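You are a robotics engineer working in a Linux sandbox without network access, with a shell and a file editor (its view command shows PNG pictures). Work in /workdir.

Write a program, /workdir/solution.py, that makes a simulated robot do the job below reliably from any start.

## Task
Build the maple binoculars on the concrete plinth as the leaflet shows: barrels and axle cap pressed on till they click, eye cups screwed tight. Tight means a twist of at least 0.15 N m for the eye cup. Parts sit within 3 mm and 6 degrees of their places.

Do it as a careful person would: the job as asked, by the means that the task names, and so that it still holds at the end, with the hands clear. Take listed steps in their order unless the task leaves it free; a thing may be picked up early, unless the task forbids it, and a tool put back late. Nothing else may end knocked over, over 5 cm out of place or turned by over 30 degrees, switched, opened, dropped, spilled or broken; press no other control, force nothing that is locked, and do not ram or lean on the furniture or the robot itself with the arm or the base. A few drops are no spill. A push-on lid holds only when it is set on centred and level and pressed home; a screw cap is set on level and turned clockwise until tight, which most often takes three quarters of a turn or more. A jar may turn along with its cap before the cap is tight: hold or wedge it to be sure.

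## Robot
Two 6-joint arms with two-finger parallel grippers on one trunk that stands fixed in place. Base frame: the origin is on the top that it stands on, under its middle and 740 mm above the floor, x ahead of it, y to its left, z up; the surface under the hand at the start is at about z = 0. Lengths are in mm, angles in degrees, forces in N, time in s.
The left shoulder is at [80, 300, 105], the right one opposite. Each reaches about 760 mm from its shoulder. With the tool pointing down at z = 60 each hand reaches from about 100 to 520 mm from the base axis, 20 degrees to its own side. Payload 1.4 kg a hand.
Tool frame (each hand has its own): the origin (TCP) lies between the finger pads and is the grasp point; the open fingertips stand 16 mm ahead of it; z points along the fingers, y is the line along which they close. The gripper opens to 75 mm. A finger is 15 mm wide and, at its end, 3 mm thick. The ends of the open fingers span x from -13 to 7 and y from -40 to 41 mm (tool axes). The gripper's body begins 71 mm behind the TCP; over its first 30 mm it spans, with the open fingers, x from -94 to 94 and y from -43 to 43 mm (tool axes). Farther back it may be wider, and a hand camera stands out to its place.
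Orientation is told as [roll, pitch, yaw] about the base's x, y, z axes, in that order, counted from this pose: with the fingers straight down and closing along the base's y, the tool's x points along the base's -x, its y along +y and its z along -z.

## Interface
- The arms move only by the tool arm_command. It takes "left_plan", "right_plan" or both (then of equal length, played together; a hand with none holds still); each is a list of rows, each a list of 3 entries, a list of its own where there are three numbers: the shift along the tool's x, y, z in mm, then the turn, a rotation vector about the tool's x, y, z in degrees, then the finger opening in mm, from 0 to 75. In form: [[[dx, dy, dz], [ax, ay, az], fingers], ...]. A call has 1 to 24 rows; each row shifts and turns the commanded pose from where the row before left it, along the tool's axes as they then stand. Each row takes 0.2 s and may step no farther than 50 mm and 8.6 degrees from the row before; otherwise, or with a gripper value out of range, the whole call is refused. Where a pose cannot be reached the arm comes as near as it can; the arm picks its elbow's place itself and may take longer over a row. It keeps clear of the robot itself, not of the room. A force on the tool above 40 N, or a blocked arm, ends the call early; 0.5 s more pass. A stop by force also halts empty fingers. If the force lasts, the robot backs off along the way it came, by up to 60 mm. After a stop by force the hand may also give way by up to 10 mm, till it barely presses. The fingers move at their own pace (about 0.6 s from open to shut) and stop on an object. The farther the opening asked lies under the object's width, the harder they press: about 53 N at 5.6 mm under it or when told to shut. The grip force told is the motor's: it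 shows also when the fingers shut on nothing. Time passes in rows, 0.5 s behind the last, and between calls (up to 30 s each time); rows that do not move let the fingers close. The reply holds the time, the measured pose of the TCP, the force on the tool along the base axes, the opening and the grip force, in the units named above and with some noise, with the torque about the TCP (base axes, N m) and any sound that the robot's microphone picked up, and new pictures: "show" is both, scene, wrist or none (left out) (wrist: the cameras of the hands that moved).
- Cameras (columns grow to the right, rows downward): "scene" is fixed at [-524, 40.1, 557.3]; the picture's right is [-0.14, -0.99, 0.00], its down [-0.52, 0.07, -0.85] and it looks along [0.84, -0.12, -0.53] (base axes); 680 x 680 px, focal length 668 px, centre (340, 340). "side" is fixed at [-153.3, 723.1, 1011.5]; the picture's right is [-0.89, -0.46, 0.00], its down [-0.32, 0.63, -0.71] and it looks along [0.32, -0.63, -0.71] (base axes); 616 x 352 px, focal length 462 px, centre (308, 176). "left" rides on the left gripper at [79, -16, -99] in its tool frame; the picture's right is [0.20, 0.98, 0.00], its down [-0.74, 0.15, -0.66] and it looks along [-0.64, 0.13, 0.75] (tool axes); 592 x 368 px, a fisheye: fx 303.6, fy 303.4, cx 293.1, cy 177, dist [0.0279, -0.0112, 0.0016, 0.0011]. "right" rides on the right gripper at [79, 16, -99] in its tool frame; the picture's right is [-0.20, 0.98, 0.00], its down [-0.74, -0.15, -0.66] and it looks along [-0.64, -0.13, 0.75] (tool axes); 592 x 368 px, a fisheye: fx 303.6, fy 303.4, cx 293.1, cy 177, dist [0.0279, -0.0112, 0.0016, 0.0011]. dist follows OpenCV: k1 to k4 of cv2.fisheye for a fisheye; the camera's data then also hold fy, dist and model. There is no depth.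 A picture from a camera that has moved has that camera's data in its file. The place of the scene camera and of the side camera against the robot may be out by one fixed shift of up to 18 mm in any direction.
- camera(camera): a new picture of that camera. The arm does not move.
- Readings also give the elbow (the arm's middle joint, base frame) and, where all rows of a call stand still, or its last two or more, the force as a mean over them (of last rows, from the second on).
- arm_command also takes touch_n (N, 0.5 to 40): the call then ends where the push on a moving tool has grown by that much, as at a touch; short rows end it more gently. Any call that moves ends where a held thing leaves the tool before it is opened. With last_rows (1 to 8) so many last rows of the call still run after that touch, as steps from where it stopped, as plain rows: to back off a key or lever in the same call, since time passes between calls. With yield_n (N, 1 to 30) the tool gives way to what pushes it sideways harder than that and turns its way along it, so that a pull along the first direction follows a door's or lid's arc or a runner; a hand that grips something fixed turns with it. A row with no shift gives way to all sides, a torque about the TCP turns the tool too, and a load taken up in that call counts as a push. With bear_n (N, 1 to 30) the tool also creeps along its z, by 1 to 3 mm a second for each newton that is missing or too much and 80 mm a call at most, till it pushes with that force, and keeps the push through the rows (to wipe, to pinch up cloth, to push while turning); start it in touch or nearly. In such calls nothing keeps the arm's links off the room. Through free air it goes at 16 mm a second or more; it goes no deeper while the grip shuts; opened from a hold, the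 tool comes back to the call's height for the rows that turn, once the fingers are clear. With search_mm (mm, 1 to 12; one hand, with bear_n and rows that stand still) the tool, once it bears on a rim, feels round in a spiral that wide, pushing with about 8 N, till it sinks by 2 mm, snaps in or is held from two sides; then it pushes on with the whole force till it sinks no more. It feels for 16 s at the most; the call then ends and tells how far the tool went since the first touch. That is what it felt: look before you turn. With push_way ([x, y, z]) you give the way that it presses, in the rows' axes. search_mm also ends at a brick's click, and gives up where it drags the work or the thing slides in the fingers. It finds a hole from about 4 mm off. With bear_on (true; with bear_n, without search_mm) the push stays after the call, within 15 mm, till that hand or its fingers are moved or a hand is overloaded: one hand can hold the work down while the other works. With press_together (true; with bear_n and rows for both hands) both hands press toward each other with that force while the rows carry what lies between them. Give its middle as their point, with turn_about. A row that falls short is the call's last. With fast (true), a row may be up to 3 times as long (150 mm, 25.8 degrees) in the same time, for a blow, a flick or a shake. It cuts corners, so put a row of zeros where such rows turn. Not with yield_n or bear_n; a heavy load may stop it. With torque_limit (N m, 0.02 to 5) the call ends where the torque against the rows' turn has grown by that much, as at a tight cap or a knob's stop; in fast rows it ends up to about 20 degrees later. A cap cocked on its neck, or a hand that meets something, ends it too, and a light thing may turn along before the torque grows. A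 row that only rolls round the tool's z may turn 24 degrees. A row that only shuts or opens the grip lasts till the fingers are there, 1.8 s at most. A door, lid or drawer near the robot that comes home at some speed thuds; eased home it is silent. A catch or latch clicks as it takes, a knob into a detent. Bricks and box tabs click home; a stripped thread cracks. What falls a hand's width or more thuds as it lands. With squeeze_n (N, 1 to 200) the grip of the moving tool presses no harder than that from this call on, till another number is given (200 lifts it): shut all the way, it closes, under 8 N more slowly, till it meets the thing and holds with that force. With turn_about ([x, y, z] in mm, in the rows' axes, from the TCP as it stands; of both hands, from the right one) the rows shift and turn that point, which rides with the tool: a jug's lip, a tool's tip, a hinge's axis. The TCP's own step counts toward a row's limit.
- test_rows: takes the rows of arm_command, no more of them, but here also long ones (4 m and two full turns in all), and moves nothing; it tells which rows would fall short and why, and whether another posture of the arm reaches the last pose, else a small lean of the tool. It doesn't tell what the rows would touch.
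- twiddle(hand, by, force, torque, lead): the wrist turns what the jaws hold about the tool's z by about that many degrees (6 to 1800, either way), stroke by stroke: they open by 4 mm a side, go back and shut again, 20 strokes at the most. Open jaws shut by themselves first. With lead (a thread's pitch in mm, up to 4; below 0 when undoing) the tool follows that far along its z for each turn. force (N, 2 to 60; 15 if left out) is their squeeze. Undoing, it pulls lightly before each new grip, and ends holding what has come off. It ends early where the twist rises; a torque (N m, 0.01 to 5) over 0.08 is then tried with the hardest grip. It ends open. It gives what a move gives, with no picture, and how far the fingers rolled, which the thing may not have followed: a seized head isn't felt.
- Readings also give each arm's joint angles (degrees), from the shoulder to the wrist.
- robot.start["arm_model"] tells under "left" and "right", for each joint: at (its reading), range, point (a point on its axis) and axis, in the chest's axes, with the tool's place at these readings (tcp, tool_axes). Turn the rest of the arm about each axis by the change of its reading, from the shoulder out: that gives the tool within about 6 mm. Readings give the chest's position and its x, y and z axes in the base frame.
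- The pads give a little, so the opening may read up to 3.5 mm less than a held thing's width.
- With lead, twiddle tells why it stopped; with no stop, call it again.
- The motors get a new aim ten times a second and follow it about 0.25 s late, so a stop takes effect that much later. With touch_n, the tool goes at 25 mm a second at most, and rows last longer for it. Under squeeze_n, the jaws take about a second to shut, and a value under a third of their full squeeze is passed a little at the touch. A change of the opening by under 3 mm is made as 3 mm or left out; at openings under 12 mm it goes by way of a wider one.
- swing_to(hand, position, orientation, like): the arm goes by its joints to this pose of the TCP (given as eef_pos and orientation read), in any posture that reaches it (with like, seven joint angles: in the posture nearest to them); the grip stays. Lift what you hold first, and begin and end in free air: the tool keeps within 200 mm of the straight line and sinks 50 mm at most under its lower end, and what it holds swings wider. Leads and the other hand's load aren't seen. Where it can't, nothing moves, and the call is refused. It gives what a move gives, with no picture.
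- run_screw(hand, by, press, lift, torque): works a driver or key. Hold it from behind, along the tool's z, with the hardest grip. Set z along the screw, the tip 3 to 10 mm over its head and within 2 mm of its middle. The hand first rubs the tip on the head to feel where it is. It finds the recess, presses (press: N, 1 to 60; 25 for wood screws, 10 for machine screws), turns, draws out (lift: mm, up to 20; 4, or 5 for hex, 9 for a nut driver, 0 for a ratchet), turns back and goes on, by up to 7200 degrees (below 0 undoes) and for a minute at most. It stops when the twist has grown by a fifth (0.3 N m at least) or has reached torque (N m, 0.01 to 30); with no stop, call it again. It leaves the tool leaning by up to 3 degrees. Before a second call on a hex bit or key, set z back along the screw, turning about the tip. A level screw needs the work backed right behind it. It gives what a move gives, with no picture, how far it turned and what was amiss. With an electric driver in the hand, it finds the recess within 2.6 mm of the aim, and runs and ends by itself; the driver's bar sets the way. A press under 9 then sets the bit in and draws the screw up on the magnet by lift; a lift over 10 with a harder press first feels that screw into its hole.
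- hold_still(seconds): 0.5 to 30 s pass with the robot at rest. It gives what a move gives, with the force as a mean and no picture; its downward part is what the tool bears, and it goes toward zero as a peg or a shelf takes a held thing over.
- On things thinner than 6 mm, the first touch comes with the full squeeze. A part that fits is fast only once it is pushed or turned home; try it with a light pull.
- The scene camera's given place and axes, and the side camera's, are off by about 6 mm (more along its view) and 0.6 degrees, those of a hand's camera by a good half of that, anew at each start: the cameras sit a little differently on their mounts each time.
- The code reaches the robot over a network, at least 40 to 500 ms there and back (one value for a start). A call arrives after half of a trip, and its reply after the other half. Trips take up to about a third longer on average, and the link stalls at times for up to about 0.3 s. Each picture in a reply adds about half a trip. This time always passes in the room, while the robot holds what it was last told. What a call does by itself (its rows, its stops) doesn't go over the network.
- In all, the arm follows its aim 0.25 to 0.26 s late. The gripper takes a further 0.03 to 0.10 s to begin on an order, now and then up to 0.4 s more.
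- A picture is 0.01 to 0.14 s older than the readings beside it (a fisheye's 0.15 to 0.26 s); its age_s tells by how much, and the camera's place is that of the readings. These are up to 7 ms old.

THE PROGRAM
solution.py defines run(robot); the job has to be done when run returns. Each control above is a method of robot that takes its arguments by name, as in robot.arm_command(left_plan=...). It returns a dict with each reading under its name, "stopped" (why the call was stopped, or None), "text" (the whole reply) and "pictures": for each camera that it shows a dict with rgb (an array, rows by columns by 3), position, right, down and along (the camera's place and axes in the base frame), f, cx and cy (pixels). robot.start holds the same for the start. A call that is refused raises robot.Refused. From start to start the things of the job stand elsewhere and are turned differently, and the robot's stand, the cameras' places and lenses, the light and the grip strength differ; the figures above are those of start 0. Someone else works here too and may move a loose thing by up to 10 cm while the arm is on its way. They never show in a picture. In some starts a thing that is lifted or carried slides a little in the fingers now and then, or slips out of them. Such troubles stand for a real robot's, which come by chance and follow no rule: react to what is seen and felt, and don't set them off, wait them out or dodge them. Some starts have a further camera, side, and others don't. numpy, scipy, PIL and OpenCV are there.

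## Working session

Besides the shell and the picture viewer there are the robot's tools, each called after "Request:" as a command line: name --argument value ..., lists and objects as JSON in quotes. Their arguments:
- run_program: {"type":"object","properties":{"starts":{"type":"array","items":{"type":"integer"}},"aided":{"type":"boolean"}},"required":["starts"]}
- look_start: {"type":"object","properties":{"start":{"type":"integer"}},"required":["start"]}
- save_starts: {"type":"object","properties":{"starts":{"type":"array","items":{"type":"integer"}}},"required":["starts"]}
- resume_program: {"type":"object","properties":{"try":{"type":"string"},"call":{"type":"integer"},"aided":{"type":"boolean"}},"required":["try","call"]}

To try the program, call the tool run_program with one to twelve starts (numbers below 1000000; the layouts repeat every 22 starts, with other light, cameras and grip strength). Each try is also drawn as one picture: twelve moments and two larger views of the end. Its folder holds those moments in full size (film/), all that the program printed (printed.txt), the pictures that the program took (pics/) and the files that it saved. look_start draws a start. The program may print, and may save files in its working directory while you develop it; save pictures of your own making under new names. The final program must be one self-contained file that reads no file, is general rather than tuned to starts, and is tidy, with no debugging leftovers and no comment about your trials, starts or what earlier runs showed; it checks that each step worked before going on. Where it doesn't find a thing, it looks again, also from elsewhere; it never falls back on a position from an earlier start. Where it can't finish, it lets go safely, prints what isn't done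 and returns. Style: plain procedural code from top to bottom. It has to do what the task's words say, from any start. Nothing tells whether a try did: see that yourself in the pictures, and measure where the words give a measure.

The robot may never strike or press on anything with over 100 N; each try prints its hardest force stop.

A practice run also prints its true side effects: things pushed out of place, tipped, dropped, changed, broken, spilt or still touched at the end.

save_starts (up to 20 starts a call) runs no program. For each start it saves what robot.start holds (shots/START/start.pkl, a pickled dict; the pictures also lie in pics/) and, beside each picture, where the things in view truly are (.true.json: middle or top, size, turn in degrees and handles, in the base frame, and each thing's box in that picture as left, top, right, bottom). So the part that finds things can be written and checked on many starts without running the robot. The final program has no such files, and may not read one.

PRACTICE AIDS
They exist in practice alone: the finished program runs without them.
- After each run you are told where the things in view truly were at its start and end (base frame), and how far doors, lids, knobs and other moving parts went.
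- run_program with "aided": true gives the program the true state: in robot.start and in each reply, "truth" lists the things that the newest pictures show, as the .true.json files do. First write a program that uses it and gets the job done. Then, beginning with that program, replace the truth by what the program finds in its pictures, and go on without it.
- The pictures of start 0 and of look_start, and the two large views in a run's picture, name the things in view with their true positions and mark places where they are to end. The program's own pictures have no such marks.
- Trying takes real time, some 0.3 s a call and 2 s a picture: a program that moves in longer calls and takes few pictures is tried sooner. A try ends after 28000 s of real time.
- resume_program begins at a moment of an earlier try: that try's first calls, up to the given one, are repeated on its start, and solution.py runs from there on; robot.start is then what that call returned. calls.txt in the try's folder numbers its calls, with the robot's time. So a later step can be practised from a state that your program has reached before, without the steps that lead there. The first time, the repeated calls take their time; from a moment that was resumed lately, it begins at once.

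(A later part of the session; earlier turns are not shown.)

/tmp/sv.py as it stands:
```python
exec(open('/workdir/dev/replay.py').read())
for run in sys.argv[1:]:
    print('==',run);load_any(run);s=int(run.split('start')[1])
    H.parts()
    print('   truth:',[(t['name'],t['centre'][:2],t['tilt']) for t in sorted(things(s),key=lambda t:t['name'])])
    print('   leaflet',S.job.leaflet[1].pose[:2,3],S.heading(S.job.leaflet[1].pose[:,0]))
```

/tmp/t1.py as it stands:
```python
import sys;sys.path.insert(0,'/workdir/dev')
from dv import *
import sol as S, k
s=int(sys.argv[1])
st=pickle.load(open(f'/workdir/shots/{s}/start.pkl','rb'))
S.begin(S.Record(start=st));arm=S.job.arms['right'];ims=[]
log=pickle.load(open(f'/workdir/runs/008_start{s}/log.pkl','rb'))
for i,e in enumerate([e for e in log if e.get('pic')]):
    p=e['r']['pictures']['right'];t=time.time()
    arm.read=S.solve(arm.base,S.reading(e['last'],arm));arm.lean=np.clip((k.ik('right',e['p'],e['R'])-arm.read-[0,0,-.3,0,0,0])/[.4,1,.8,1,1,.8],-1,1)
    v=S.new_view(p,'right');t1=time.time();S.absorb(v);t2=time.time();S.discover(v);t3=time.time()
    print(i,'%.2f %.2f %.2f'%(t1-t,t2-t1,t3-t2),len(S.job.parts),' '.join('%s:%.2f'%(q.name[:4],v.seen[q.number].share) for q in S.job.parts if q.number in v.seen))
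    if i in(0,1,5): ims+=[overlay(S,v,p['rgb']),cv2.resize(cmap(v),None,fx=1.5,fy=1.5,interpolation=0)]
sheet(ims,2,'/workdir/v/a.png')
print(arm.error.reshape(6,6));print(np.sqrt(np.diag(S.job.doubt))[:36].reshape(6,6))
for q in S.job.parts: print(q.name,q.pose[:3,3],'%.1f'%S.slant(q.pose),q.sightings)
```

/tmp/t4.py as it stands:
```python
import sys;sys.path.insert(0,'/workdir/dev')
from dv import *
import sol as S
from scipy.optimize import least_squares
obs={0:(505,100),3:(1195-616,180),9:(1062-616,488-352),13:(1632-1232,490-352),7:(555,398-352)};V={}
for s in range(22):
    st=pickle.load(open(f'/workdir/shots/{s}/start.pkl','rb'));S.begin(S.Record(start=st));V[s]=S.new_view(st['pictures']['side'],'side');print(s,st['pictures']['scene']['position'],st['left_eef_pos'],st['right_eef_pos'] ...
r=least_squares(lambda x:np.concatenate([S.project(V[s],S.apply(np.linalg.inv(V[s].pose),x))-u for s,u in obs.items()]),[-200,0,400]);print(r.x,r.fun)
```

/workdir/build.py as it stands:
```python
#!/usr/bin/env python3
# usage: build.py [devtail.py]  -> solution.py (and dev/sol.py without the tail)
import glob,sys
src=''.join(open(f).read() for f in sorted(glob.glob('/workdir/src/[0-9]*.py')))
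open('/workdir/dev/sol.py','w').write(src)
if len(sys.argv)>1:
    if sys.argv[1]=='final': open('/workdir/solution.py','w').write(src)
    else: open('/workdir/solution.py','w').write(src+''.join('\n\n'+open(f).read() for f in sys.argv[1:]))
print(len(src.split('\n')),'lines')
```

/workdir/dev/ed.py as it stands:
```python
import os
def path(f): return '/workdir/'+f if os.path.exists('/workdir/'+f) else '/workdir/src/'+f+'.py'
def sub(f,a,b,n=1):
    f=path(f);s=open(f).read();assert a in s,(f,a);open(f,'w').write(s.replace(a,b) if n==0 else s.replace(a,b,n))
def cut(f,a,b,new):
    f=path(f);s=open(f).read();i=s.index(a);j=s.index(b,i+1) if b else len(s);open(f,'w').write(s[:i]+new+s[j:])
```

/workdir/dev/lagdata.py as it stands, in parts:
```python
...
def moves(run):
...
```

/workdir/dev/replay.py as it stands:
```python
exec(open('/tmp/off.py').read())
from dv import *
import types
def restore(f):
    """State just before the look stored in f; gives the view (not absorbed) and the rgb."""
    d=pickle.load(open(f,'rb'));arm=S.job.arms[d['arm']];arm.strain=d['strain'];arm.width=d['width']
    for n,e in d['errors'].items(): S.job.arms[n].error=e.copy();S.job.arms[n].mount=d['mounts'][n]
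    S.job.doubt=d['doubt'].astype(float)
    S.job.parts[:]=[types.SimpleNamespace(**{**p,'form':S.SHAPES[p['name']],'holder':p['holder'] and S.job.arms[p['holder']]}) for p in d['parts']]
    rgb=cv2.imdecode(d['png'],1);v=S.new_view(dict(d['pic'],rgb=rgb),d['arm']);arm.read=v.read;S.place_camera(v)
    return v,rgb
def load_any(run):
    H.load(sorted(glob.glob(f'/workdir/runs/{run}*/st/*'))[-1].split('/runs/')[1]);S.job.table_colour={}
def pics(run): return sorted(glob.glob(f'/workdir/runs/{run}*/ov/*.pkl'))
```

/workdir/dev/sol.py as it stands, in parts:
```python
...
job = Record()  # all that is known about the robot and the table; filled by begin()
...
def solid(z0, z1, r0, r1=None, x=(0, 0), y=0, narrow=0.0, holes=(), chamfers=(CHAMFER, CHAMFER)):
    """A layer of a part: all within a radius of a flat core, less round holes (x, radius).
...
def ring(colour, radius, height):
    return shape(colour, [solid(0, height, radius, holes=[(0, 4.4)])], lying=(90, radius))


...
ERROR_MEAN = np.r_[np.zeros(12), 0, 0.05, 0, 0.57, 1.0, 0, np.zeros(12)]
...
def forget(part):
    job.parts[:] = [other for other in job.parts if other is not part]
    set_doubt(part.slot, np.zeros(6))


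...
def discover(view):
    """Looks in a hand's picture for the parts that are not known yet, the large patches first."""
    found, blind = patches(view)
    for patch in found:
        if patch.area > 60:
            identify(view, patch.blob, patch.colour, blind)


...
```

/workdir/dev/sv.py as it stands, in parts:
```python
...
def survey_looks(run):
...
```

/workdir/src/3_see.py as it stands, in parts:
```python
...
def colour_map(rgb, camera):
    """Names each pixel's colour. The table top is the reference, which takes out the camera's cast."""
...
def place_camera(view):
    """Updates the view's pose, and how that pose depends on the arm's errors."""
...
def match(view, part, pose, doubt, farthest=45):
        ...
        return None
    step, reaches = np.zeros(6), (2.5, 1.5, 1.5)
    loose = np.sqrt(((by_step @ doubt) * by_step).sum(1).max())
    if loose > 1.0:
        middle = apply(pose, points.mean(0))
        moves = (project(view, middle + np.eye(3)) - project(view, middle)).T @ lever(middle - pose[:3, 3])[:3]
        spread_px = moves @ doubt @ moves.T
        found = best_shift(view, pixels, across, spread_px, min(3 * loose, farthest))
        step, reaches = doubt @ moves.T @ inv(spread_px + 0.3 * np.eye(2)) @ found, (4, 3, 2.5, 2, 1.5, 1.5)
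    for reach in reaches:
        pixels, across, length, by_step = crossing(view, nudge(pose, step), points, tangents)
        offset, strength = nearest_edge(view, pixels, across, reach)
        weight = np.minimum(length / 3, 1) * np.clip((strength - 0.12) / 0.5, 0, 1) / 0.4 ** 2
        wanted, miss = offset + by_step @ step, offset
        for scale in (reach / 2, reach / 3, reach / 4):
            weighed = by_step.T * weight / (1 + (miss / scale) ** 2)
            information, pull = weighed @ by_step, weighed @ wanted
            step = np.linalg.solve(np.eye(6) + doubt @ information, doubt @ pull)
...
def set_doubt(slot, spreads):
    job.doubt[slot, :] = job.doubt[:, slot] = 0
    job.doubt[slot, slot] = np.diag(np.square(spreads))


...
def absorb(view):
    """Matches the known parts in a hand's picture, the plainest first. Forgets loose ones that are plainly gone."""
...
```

View /workdir/v/a.png

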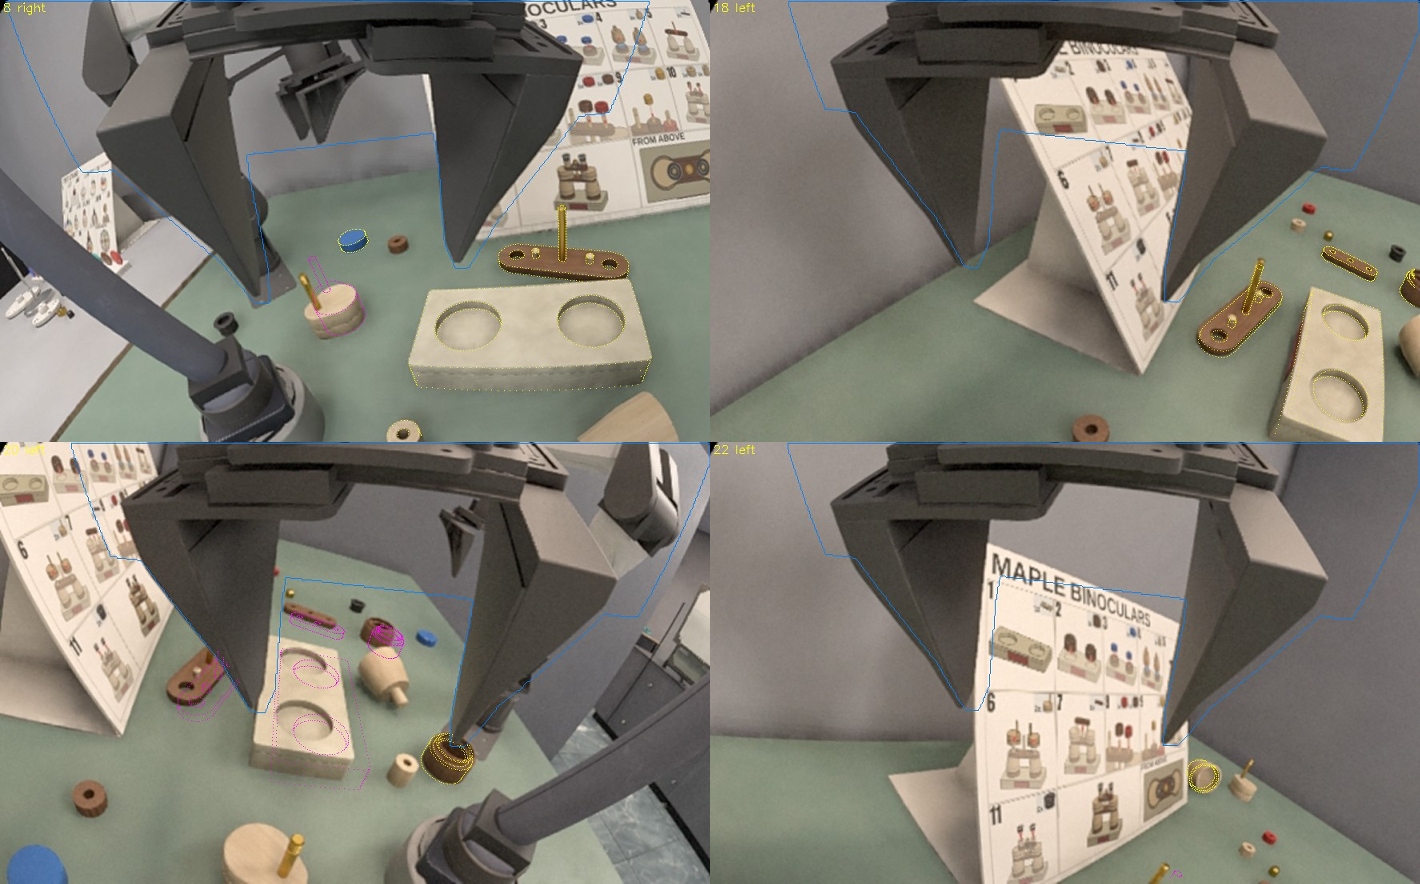

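```bash
cd /workdir; python3 - <<'E'
import sys;sys.path.insert(0,'dev')
from ed import *
sub('1_base','[solid(0, height, radius, holes=[(0, 4.4)])]','[solid(0, height, radius, holes=[(0, 4.4)], chamfers=(0.4, 0.7))]')
sub('3_see','''        step, reaches = doubt @ moves.T @ inv(spread_px + 0.3 * np.eye(2)) @ found, (4, 3, 2.5, 2, 1.5, 1.5)
''','''        gain = doubt @ moves.T @ inv(spread_px + 0.3 * np.eye(2))
        warp = np.sqrt(((by_step @ (doubt - gain @ moves @ doubt)) * by_step).sum(1).mean())
        step, reaches = gain @ found, [reach for reach in (10, 8, 6, 5) if reach < 2.5 * warp] + [4, 3, 2.5, 2, 1.5, 1.5]
''')
E
./build.py
cat > dev/sv1.py <<'E'
# per-arm calibration: agreement for each choice of the first picture
exec(open('/workdir/dev/sv.py').read().split('V=os')[0])
def arm_views(run):
    load_any(run);first,later=survey_looks(run)
    for cam in('left','right'): S.colour_map(cv2.imread(f'/workdir/runs/{run}/pics/000_{cam}.png')[...,::-1],cam)
    final={n:a.error.copy() for n,a in S.job.arms.items()}
    return [restore(f'/workdir/runs/{run}/ov/{n:04d}.pkl')[0] for n in first[::-1]][::-1],final
for run in sys.argv[1:]:
    vs,final=arm_views(run);S.job.surveyed=False;S.job.leaflet=[];S.job.dropped=set()
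    for arm in S.job.arms.values():
        views=[v for v in vs if v.arm is arm];out=[]
        for first in range(min(len(views),3)):
            for p in list(S.job.parts): S.forget(p)
            arm.error=S.ERROR_MEAN.copy();S.set_doubt(arm.slot,S.ERROR_SPREAD)
            for v in (views[first:]+views[:first])*2: S.absorb(v);S.discover(v)
            L=sum(f.length for v in views for f in v.seen.values());q=views[0].read
            e=arm.error.copy();arm.error[S.JITTER]=0;S.place_camera(views[0]);a=views[0].pose;arm.error=final[arm.name].copy();arm.error[S.JITTER]=0;S.place_camera(views[0]);b=views[0].pose
            out.append('%5.0f n%2d tilt %.1f z %4.1f'%(L,len(S.job.parts),S.norm(a[2,:3]-b[2,:3])/S.DEG,a[2,3]-b[2,3]))
        print(run,arm.name[0],len(views),' | '.join(out),flush=True)
E
R1="023_start1 023_start3 023_start5 023_start9 027_start11 027_start14 028_start18 028_start21 028_start8"; R2="033_start22 033_start25 033_start29 033_start30 033_start31 033_start32 033_start33 033_start35 033_start36 033_start37 033_start38 033_start39"; export OMP_NUM_THREADS=1 OPENBLAS_NUM_THREADS=1; (python3 dev/sv1.py $R1 > /tmp/o1 2>&1 &  python3 dev/sv1.py $R2 > /tmp/o2 2>&1; wait); cat /tmp/o1 /tmp/o2
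```

```text
2344 lines
023_start1 r 27 38252 n18 tilt 0.1 z  0.4 | 38219 n18 tilt 0.1 z  0.4 | 36786 n18 tilt 0.1 z  0.5
023_start1 l 8  4192 n 9 tilt 0.1 z  1.5 |  4125 n 9 tilt 0.1 z  1.3 |  4119 n 9 tilt 0.1 z  1.3
023_start3 r 8 10983 n17 tilt 0.2 z  0.8 | 10945 n17 tilt 0.2 z  0.7 | 10944 n17 tilt 0.2 z  0.8
023_start3 l 6  5894 n12 tilt 0.2 z  0.6 |  6146 n12 tilt 0.1 z  1.0 |  6139 n12 tilt 0.1 z  1.0
023_start5 r 7  8762 n17 tilt 0.0 z  0.7 |  7945 n16 tilt 0.1 z  0.9 |  8754 n17 tilt 0.0 z  0.7
023_start5 l 5  4815 n11 tilt 0.1 z  2.1 |  4784 n11 tilt 0.1 z  1.7 |  4789 n11 tilt 0.1 z  1.9
023_start9 r 18 16311 n18 tilt 0.1 z  1.2 | 16336 n18 tilt 0.1 z  1.2 | 16292 n18 tilt 0.1 z  1.2
023_start9 l 5  5857 n12 tilt 0.2 z  2.3 |  5860 n12 tilt 0.2 z  2.3 |  5933 n12 tilt 0.3 z  2.7
027_start11 r 5  9472 n16 tilt 0.1 z  1.8 |  9488 n16 tilt 0.1 z  1.6 |  9559 n16 tilt 0.1 z  1.7
027_start11 l 5  3675 n 9 tilt 0.1 z  2.3 |  3674 n 9 tilt 0.2 z  2.0 |  3620 n 9 tilt 0.1 z  2.7
027_start14 r 5  7560 n14 tilt 0.1 z  1.5 |  7545 n14 tilt 0.1 z  1.6 |  7307 n14 tilt 0.2 z  1.8
027_start14 l 5  3201 n10 tilt 0.1 z  2.4 |  3408 n10 tilt 0.1 z  1.7 |  3264 n12 tilt 0.5 z -0.1
028_start18 r 5  7876 n13 tilt 0.1 z -0.0 |  7862 n13 tilt 0.1 z  0.1 |  7871 n13 tilt 0.1 z  0.1
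028_start18 l 5  5345 n12 tilt 0.0 z  0.2 |  5516 n13 tilt 0.1 z -0.1 |  5504 n13 tilt 0.0 z -0.2
028_start21 r 5  8004 n13 tilt 0.1 z  0.8 |  7998 n13 tilt 0.1 z  0.9 |  8036 n13 tilt 0.2 z  0.9
028_start21 l 5  3780 n10 tilt 0.2 z -1.0 |  3651 n10 tilt 0.2 z -1.4 |  3754 n10 tilt 0.3 z -1.6
028_start8 r 5  8155 n14 tilt 0.0 z  0.1 |  7758 n14 tilt 0.1 z -0.0 |  8152 n14 tilt 0.0 z  0.1
028_start8 l 5  4419 n11 tilt 0.0 z  0.4 |  4446 n11 tilt 0.0 z  0.4 |  4432 n11 tilt 0.0 z  0.4
033_start22 r 5  5675 n11 tilt 0.0 z  0.1 |  5907 n11 tilt 0.0 z  0.0 |  5893 n11 tilt 0.1 z -0.1
033_start22 l 5   454 n 3 tilt 11.3 z 31.4 |  2562 n 7 tilt 0.3 z -3.0 |  2645 n 7 tilt 0.4 z -3.2
033_start25 r 5  7843 n13 tilt 0.1 z  1.0 |  7806 n13 tilt 0.1 z  1.0 |  7853 n13 tilt 0.1 z  0.7
033_start25 l 5  4597 n11 tilt 0.1 z  0.1 |  4651 n11 tilt 0.0 z  0.6 |  4586 n11 tilt 0.1 z  0.1
033_start29 r 5  3582 n 9 tilt 0.1 z  0.6 |  3588 n 9 tilt 0.1 z  0.9 |  3557 n 9 tilt 0.1 z  0.6
033_start29 l 4  6875 n14 tilt 0.4 z  2.0 |  7014 n13 tilt 0.3 z  1.5 |  7010 n13 tilt 0.3 z  1.3
033_start30 r 5  7868 n14 tilt 0.1 z  0.7 |  8364 n14 tilt 0.1 z  0.6 |  8371 n14 tilt 0.1 z  0.5
033_start30 l 5  4674 n12 tilt 0.0 z  0.5 |  4686 n12 tilt 0.1 z  0.4 |  4594 n11 tilt 0.1 z  0.5
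033_start31 r 5  7803 n13 tilt 0.2 z  0.4 |  7718 n13 tilt 0.2 z  0.6 |  7808 n13 tilt 0.2 z  0.6
033_start31 l 5  6088 n13 tilt 0.2 z  1.0 |  6031 n12 tilt 0.3 z  2.3 |  6274 n13 tilt 0.4 z  2.5
033_start32 r 5  7902 n14 tilt 0.1 z  0.4 |  7661 n14 tilt 0.1 z  0.4 |  7655 n14 tilt 0.1 z  0.4
033_start32 l 5  4805 n12 tilt 0.1 z  0.8 |  4809 n12 tilt 0.0 z  0.7 |  4801 n12 tilt 0.1 z  0.8
033_start33 r 5  8920 n16 tilt 0.1 z  0.4 |  8986 n16 tilt 0.1 z  0.4 |  8815 n16 tilt 0.2 z  0.8
033_start33 l 5  3449 n 8 tilt 0.3 z  1.2 |  3633 n 8 tilt 0.3 z  1.4 |  3631 n 8 tilt 0.3 z  1.6
033_start35 r 5  8174 n15 tilt 0.1 z -0.0 |  8156 n15 tilt 0.1 z -0.1 |  8148 n15 tilt 0.1 z -0.1
033_start35 l 5  4427 n 9 tilt 0.1 z  0.2 |  4679 n10 tilt 0.1 z  0.3 |  4682 n10 tilt 0.1 z  0.0
033_start36 r 5  7335 n13 tilt 0.1 z -0.4 |  7544 n13 tilt 0.0 z  0.2 |  7594 n13 tilt 0.0 z  0.1
033_start36 l 5  3895 n11 tilt 0.1 z  0.3 |  3997 n12 tilt 0.1 z -0.1 |  3491 n12 tilt 0.8 z -3.2
033_start37 r 5  7157 n15 tilt 0.0 z  0.4 |  7222 n15 tilt 0.0 z  0.3 |  7182 n15 tilt 0.0 z  0.5
033_start37 l 5  3382 n 9 tilt 0.3 z  0.4 |  3608 n 9 tilt 0.3 z -0.6 |  3869 n10 tilt 0.4 z -0.2
033_start38 r 5  7311 n13 tilt 0.0 z  0.3 |  7306 n13 tilt 0.0 z  0.3 |  7305 n13 tilt 0.0 z  0.5
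033_start38 l 5  3616 n11 tilt 0.1 z -0.4 |  5126 n12 tilt 0.1 z -0.2 |  5137 n12 tilt 0.1 z -0.3
033_start39 r 5  8662 n13 tilt 0.0 z  0.4 |  8648 n13 tilt 0.0 z  0.3 |  7899 n13 tilt 0.1 z  0.3
033_start39 l 5  3564 n12 tilt 0.2 z  0.2 |  3516 n12 tilt 0.1 z  0.4 |  3430 n12 tilt 0.3 z  1.2
```

```bash
cd /workdir; ls; wc -l src/*; cat build.py; cat dev/hooks.py; cat dev/t1.py; cat dev/t4.py
```

```text
build.py
dev
kin0.py
mp.py
pics
runs
shots
solution.py
src
start0
t.py
tl.py
v
   241 src/1_base.py
   153 src/2_arm.py
   430 src/3_see.py
   134 src/4_find.py
   319 src/5_move.py
   239 src/6_survey.py
   274 src/7_hand.py
   409 src/8_build.py
   144 src/9_run.py
  2343 total
#!/usr/bin/env python3
# usage: build.py [devtail.py]  -> solution.py (and dev/sol.py without the tail)
import glob,sys
src=''.join(open(f).read() for f in sorted(glob.glob('/workdir/src/[0-9]*.py')))
open('/workdir/dev/sol.py','w').write(src)
if len(sys.argv)>1:
    if sys.argv[1]=='final': open('/workdir/solution.py','w').write(src)
    else: open('/workdir/solution.py','w').write(src+''.join('\n\n'+open(f).read() for f in sys.argv[1:]))
print(len(src.split('\n')),'lines')
"""Development hooks: wraps functions of the solution's namespace for logging. Not part of the final program."""
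import sys,pickle,time,json,os,traceback;sys.path.insert(0,'/workdir/dev')
from dv import *
import types,builtins
class Budget(Exception): pass
class NS:
    def __init__(s,g): s.__dict__=g
def out(*a): print(*a,file=open('log.txt','a'))
class Proxy:
    def __init__(s,robot): s._r=robot;s.start=robot.start;s.n=0;s.pics=0;s.clock=robot.start.get('clock',0);s.last=robot.start;s.rgb=None;s.notes=[];s.truth=None
    def __getattr__(s,name):
        f=getattr(s._r,name)
        if name=='Refused': return f
        def call(**kw):
            s.n+=1
            try: r=f(**kw)
            except Exception as e: out('   #%d %s REFUSED %s'%(s.n,name,e));s.notes.append('#%d refused %s'%(s.n,str(e)[:80]));raise
            pickle.dump((s.n,name,kw,{k:v for k,v in r.items() if k!='pictures'}),open('log.pkl','ab'))
            if 'clock' in r: s.clock=r['clock'];s.last=r
            if name=='camera': s.pics+=1;s.pic=list(r['pictures'].values())[0];s.rgb=s.pic['rgb'];s.truth=r.get('truth')
            ex=[l for l in r['text'].split('\n') if l and not l.startswith(('left_','right_','clock','chest','right joints','left joints','picture','Picture','truth','stops so far'))]
            if name not in('camera',) and (ex or r['stopped']):
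                t='#%d %s %s'%(s.n,r['stopped'] or '',' | '.join(ex)[:300]);out('   !!',t)
                if ('leant' in t or r['stopped']) and 'torque grew' not in t: s.notes.append(t[:70])
            return r
        return call
SKIP=('robot','mishaps')
def install(g,robot,save=True,trace=()):
    S=NS(g);P=Proxy(robot);t0=time.time();H=types.SimpleNamespace(S=S,P=P,tag='',looks=0,verbose=True,out=out,depth=0)
    def say(*a): out('[%d]'%P.n+' '*H.depth,*a)
    H.say=say
    def snap(name):
        d={k:v for k,v in vars(S.job).items() if k not in SKIP}
        forms={id(v):k for k,v in list(S.SHAPES.items())+[(k,v) for k,v in g.items() if isinstance(v,types.SimpleNamespace) and hasattr(v,'layers')]}
        class Pk(pickle.Pickler):
            def persistent_id(s,o): return forms.get(id(o))
        os.makedirs('st',exist_ok=True);Pk(open(f'st/{P.n:04d}_{name}.pkl','wb')).dump((P.n,d))
    H.snap=snap
    def load(path):
        class Un(pickle.Unpickler):
            def persistent_load(s,k): return S.SHAPES.get(k) or g[k]
        n,d=Un(open(glob.glob('/workdir/runs/'+path+'*')[0],'rb')).load();vars(S.job).clear();vars(S.job).update(d);S.job.robot=P;P.n=n;S.job.mishaps=(S.Trouble,P.Refused,ValueError,IndexError)
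        for t in S.job.fixtures+S.job.leaflet: t.built=True
        for k,v in dict(failed_grips=[],last_place=None,planned=[]).items(): vars(S.job).setdefault(k,v)
        for a in S.job.arms.values():
            if hasattr(a,'lead') and len(a.lead)==4: a.aim=None;del a.lead
            if not hasattr(a,'lead'): a.lead=S.LEAD_MEAN.copy();a.lead_doubt=np.diag(S.LEAD_SPREAD.ravel()**2);a.sent=None if a.aim is None else S.chain(a.base,a.aim)[6];a.kick=np.array([S.KICK,S.KICK])
    H.load=load
    def resume():
        def miss(p):
            run,name=p.split('/st/');r=[x[3] for x in log(run) if x[0]<=int(name[:4]) and 'right_joint angles' in x[3]][-1]
            return sum(np.abs(np.subtract(r[k],robot.start[k])).sum() for k in('right_joint angles','left_joint angles'))
        p=min(open('/workdir/dev/resume.txt').read().split(),key=miss);out('resumed',p,miss(p));load(p)
    H.resume=resume
    look=g['look']
    def look2(arm,*a,**k):
        H.looks+=1
        if P.n>H.max_calls: raise Budget('dev calls')
        if save:
            pre=dict(arm=arm.name,strain=arm.strain,width=arm.width,errors={n:a_.error.copy() for n,a_ in S.job.arms.items()},doubt=S.job.doubt.astype(np.float32),call=P.n+1,
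                     parts=[{**vars(p),'form':None,'holder':p.holder and p.holder.name} for p in S.job.parts],mounts={n:a_.mount for n,a_ in S.job.arms.items()})
        h=S.held_by(arm);hp=h and h.pose
        v=look(arm,*a,**k)
        if save:
            os.makedirs('ov',exist_ok=True);pre['pic']={k:x for k,x in P.pic.items() if k!='rgb'};pre['png']=cv2.imencode('.png',P.rgb)[1];pre['truth']=P.truth
            pickle.dump(pre,open('ov/%04d.pkl'%P.n,'wb'))
            im=overlay(S,v,P.rgb,1.5);cv2.putText(im,'%d %s %s'%(P.n,arm.name,H.tag),(3,14),0,.5,(0,255,255));cv2.imwrite('ov/%04d.jpg'%P.n,im,[1,90])
        t=''
        if h:
            M=np.kron(np.eye(2),S.mount(arm)[:3,:3]);t='HELD lost'
            if h.number in v.seen: t='HELD %d%% step %s'%(100*v.seen[h.number].share,M@v.seen[h.number].step)+(' SLID' if S.norm(S.gap(hp,h.pose))>1e-9 else '')
        if H.verbose: say('look',arm.name[0],len(S.job.parts),t,' '.join('%s%d:%.0f'%(q.name.split()[-1][:3],q.number,100*v.seen[q.number].share) for q in S.job.parts if q.number in v.seen and (q.built or q.number==0 or S.norm(v.seen[q.number].pose[:3,3])<200)))
        return v
    g['look']=look2
    def parts():
        for q in sorted(S.job.parts,key=lambda q:q.name): w=S.world_pose(q);out('   ',q.number,q.name,w[:3,3],'slant %.1f'%S.slant(w),'yaw %.0f'%S.heading(w[:,2 if S.slant(w)>45 else 0]),'built'*q.built)
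    H.parts=parts
    def wrap(name,before=None,after=None,snapshot=False):
        if name not in g: return
        f=g[name]
        def w(*a,**k):
            if snapshot: snap(name)
            if before: say(name,before(*a,**k))
            H.depth+=1
            try: r=f(*a,**k)
            finally: H.depth-=1
            if after: say(name,'->',after(r,*a,**k))
            return r
        g[name]=w
    H.wrap=wrap
    def rel(arm):
        p=S.held_by(arm);st=getattr(H,'step',None)
        if not p or not st: return ''
        pl,d=S.seat(st);e=S.gap(pl,S.world_pose(p));w=S.world_pose(p);A=cam_axes(arm,pl)
        return 'al/ac %s over-top %.1f over-seat %.1f tilt %s yaw %.1f F %s w %.1f'%(A@e[:2],e[2]-d,e[2],A@w[:2,2]/S.DEG,S.off_seat(p,st)[3],P.last[arm.name+'_force'],arm.width)
    def cam_axes(arm,pl):
        u=S.unit((pl-S.tool_pose(arm)@S.mount(arm))[:2,3]);return np.array([u,[-u[1],u[0]]])
    H.rel=rel
    def st(arm,step,*a,**k): H.step=step;H.tag=step.name;return step.name
    def pk(grip):
        arm,part=grip.arm,grip.part;H.tag='pick '+part.name;H.step=None;T=part.pose@grip.tool
        return '%s %s%d at %s slant %.0f w %.0f cost %.1f tilt %.0f q %s -> %s slant %.0f q %s'%(arm.name,part.name,part.number,part.pose[:2,3].round(),S.slant(part.pose),grip.width,grip.cost,-np.arcsin(T[2,0])/S.DEG,S.solve(S.true_base(arm),T).round(),grip.goal[:3,3].round(),S.slant(grip.goal),S.solve(S.true_base(arm),grip.goal@grip.tool).round())
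    wrap('pick',pk,lambda r,grip:'width %.1f in hand off plan %s'%(grip.arm.width,S.gap(S.inv(grip.tool),S.in_hand(grip.part))),True)
    wrap('move_nearer',lambda step,part:part.name,lambda r,step,part:'%s slant %.1f'%(part.pose[:3,3],S.slant(part.pose)),True)
    wrap('carry_out',lambda step:'=== %d %s cpu %.0f real %.0f'%(step.number,step.name,time.process_time(),time.time()-t0),lambda r,step:'PLACED %s %s slant %.1f'%(step.name,S.off_seat(step.part,step),S.slant(step.part.pose)) if r else '',True)
    wrap('label_sign',None,lambda r,v:'%.1f'%r)
    wrap('screw_tight',lambda p:'',None,True);wrap('best_stroke',None,lambda r,p:'%s tilt %d yaws %s cost %.1f'%(r.arm.name,r.tilt,r.yaws[[0,-1]],r.cost))
    wrap('turn_through',None,lambda r,arm,p:'%s Tz %s w %.1f grip %s z %.2f'%(r,[x for n,x in H.tz if n>=P.n-H.since(arm)],arm.width,P.last[arm.name+'_grip_force'],[S.off_seat(s.part,s)[2] for s in S.job.steps if s.part][-1]))
    H.tz=[];f_cmd=g['command'];H.t0=0
    def command(arm,aims,*a,**k):
        if 'torque_limit' in k: H.tz=[]
        r=f_cmd(arm,aims,*a,**k);H.tz.append((P.n,r[arm.name+'_wrist_torque'][2]));return r
    g['command']=command;H.since=lambda arm:999
    wrap('find_on_guides',None,lambda r,arm,step,part:'%.2f %s'%(r,S.off_seat(part,step)));wrap('finish',lambda:'')
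    wrap('search',lambda *a,**k:str(S.lacking()));wrap('set_aside',lambda a:'',None,True);wrap('survey',None,lambda r:(H.parts(),'')[1])
    H.budget=10;H.max_calls=2000
    def print2(*a):
        say('PRINT',*a);builtins.print(P.n,*a)
        if isinstance(sys.exc_info()[1],(ValueError,IndexError)): out(traceback.format_exc())
        if 'Trying again' in str(a[0]):
            H.budget-=1
            if H.budget==0: raise Budget('dev budget')
    g['print']=print2
    wrap('put_on',st,None,True)
    wrap('engage',st,lambda r,arm,*a,**k:rel(arm),True)
    wrap('line_up',None,lambda r,arm,step,spin,o:'PECK want %s got %s yaw %.2f %.2f'%(*[cam_axes(arm,S.seat(step)[0])@S.seat(step)[0][:2,:2]@x[:2] for x in(o,r)],o[3],r[3]))
    for n in('dip','slide_home','press_home'): wrap(n,None,lambda r,arm,*a,**k:rel(arm)+' %s'%(r or ''))
    f_settle=g['settle']
    def settle(arm,point,goal,weights,*a,**k):
        n=P.n;m0=S.gap(S.tool_pose(arm)@point,goal);r=f_settle(arm,point,goal,weights,*a,**k)
        say('settle %d steps'%(P.n-n),m0,'->',S.gap(S.tool_pose(arm)@point,goal),'%.1f'%r);return r
    g['settle']=settle
    f_inch=g['inch']
    def inch(arm,change,*a,**k):
        q=arm.read.copy();kk=arm.kick.copy();r=f_inch(arm,change,*a,**k)
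        pickle.dump((P.n,H.tag,q,kk,change,arm.read-q,arm.lead.copy()),open('inch.pkl','ab'));return r
    g['inch']=inch
    f_amend=g['amend']
    def amend(arm,now,goal,weights):
        q=arm.read.copy();f_amend(arm,now,goal,weights)
        if H.verbose>1: say('  amend',S.gap(now,goal),'%.1f'%S.norm(weights@S.gap(now,goal)),'dq',arm.read-q)
    g['amend']=amend;H.step=None
    def finish():
        builtins.print('calls',P.n,'looks',H.looks,'real %.0f cpu %.0f'%(time.time()-t0,time.process_time()),P.notes[:4])
    H.finish=finish
    return H
_run=run
def run(robot):
    import sys,time;sys.path.insert(0,'/workdir/dev');import hooks
    H=hooks.install(globals(),robot)
    try: _run(H.P)
    except hooks.Budget as e: print(e)
    except Exception: hooks.out(hooks.traceback.format_exc());print(hooks.traceback.format_exc()[-160:])
    H.snap('end');H.finish()
def run(robot):
    import sys,time,json,glob;sys.path.insert(0,'/workdir/dev');import hooks
    H=hooks.install(globals(),robot);H.resume()
    try:
        for step in job.steps:
            if not step.done: persist(carry_out,step)
        if 'finish' in globals(): finish()
    except hooks.Budget as e: print(e)
    except Exception: hooks.out(hooks.traceback.format_exc());print(hooks.traceback.format_exc()[-160:])
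    H.snap('end');H.finish()
```

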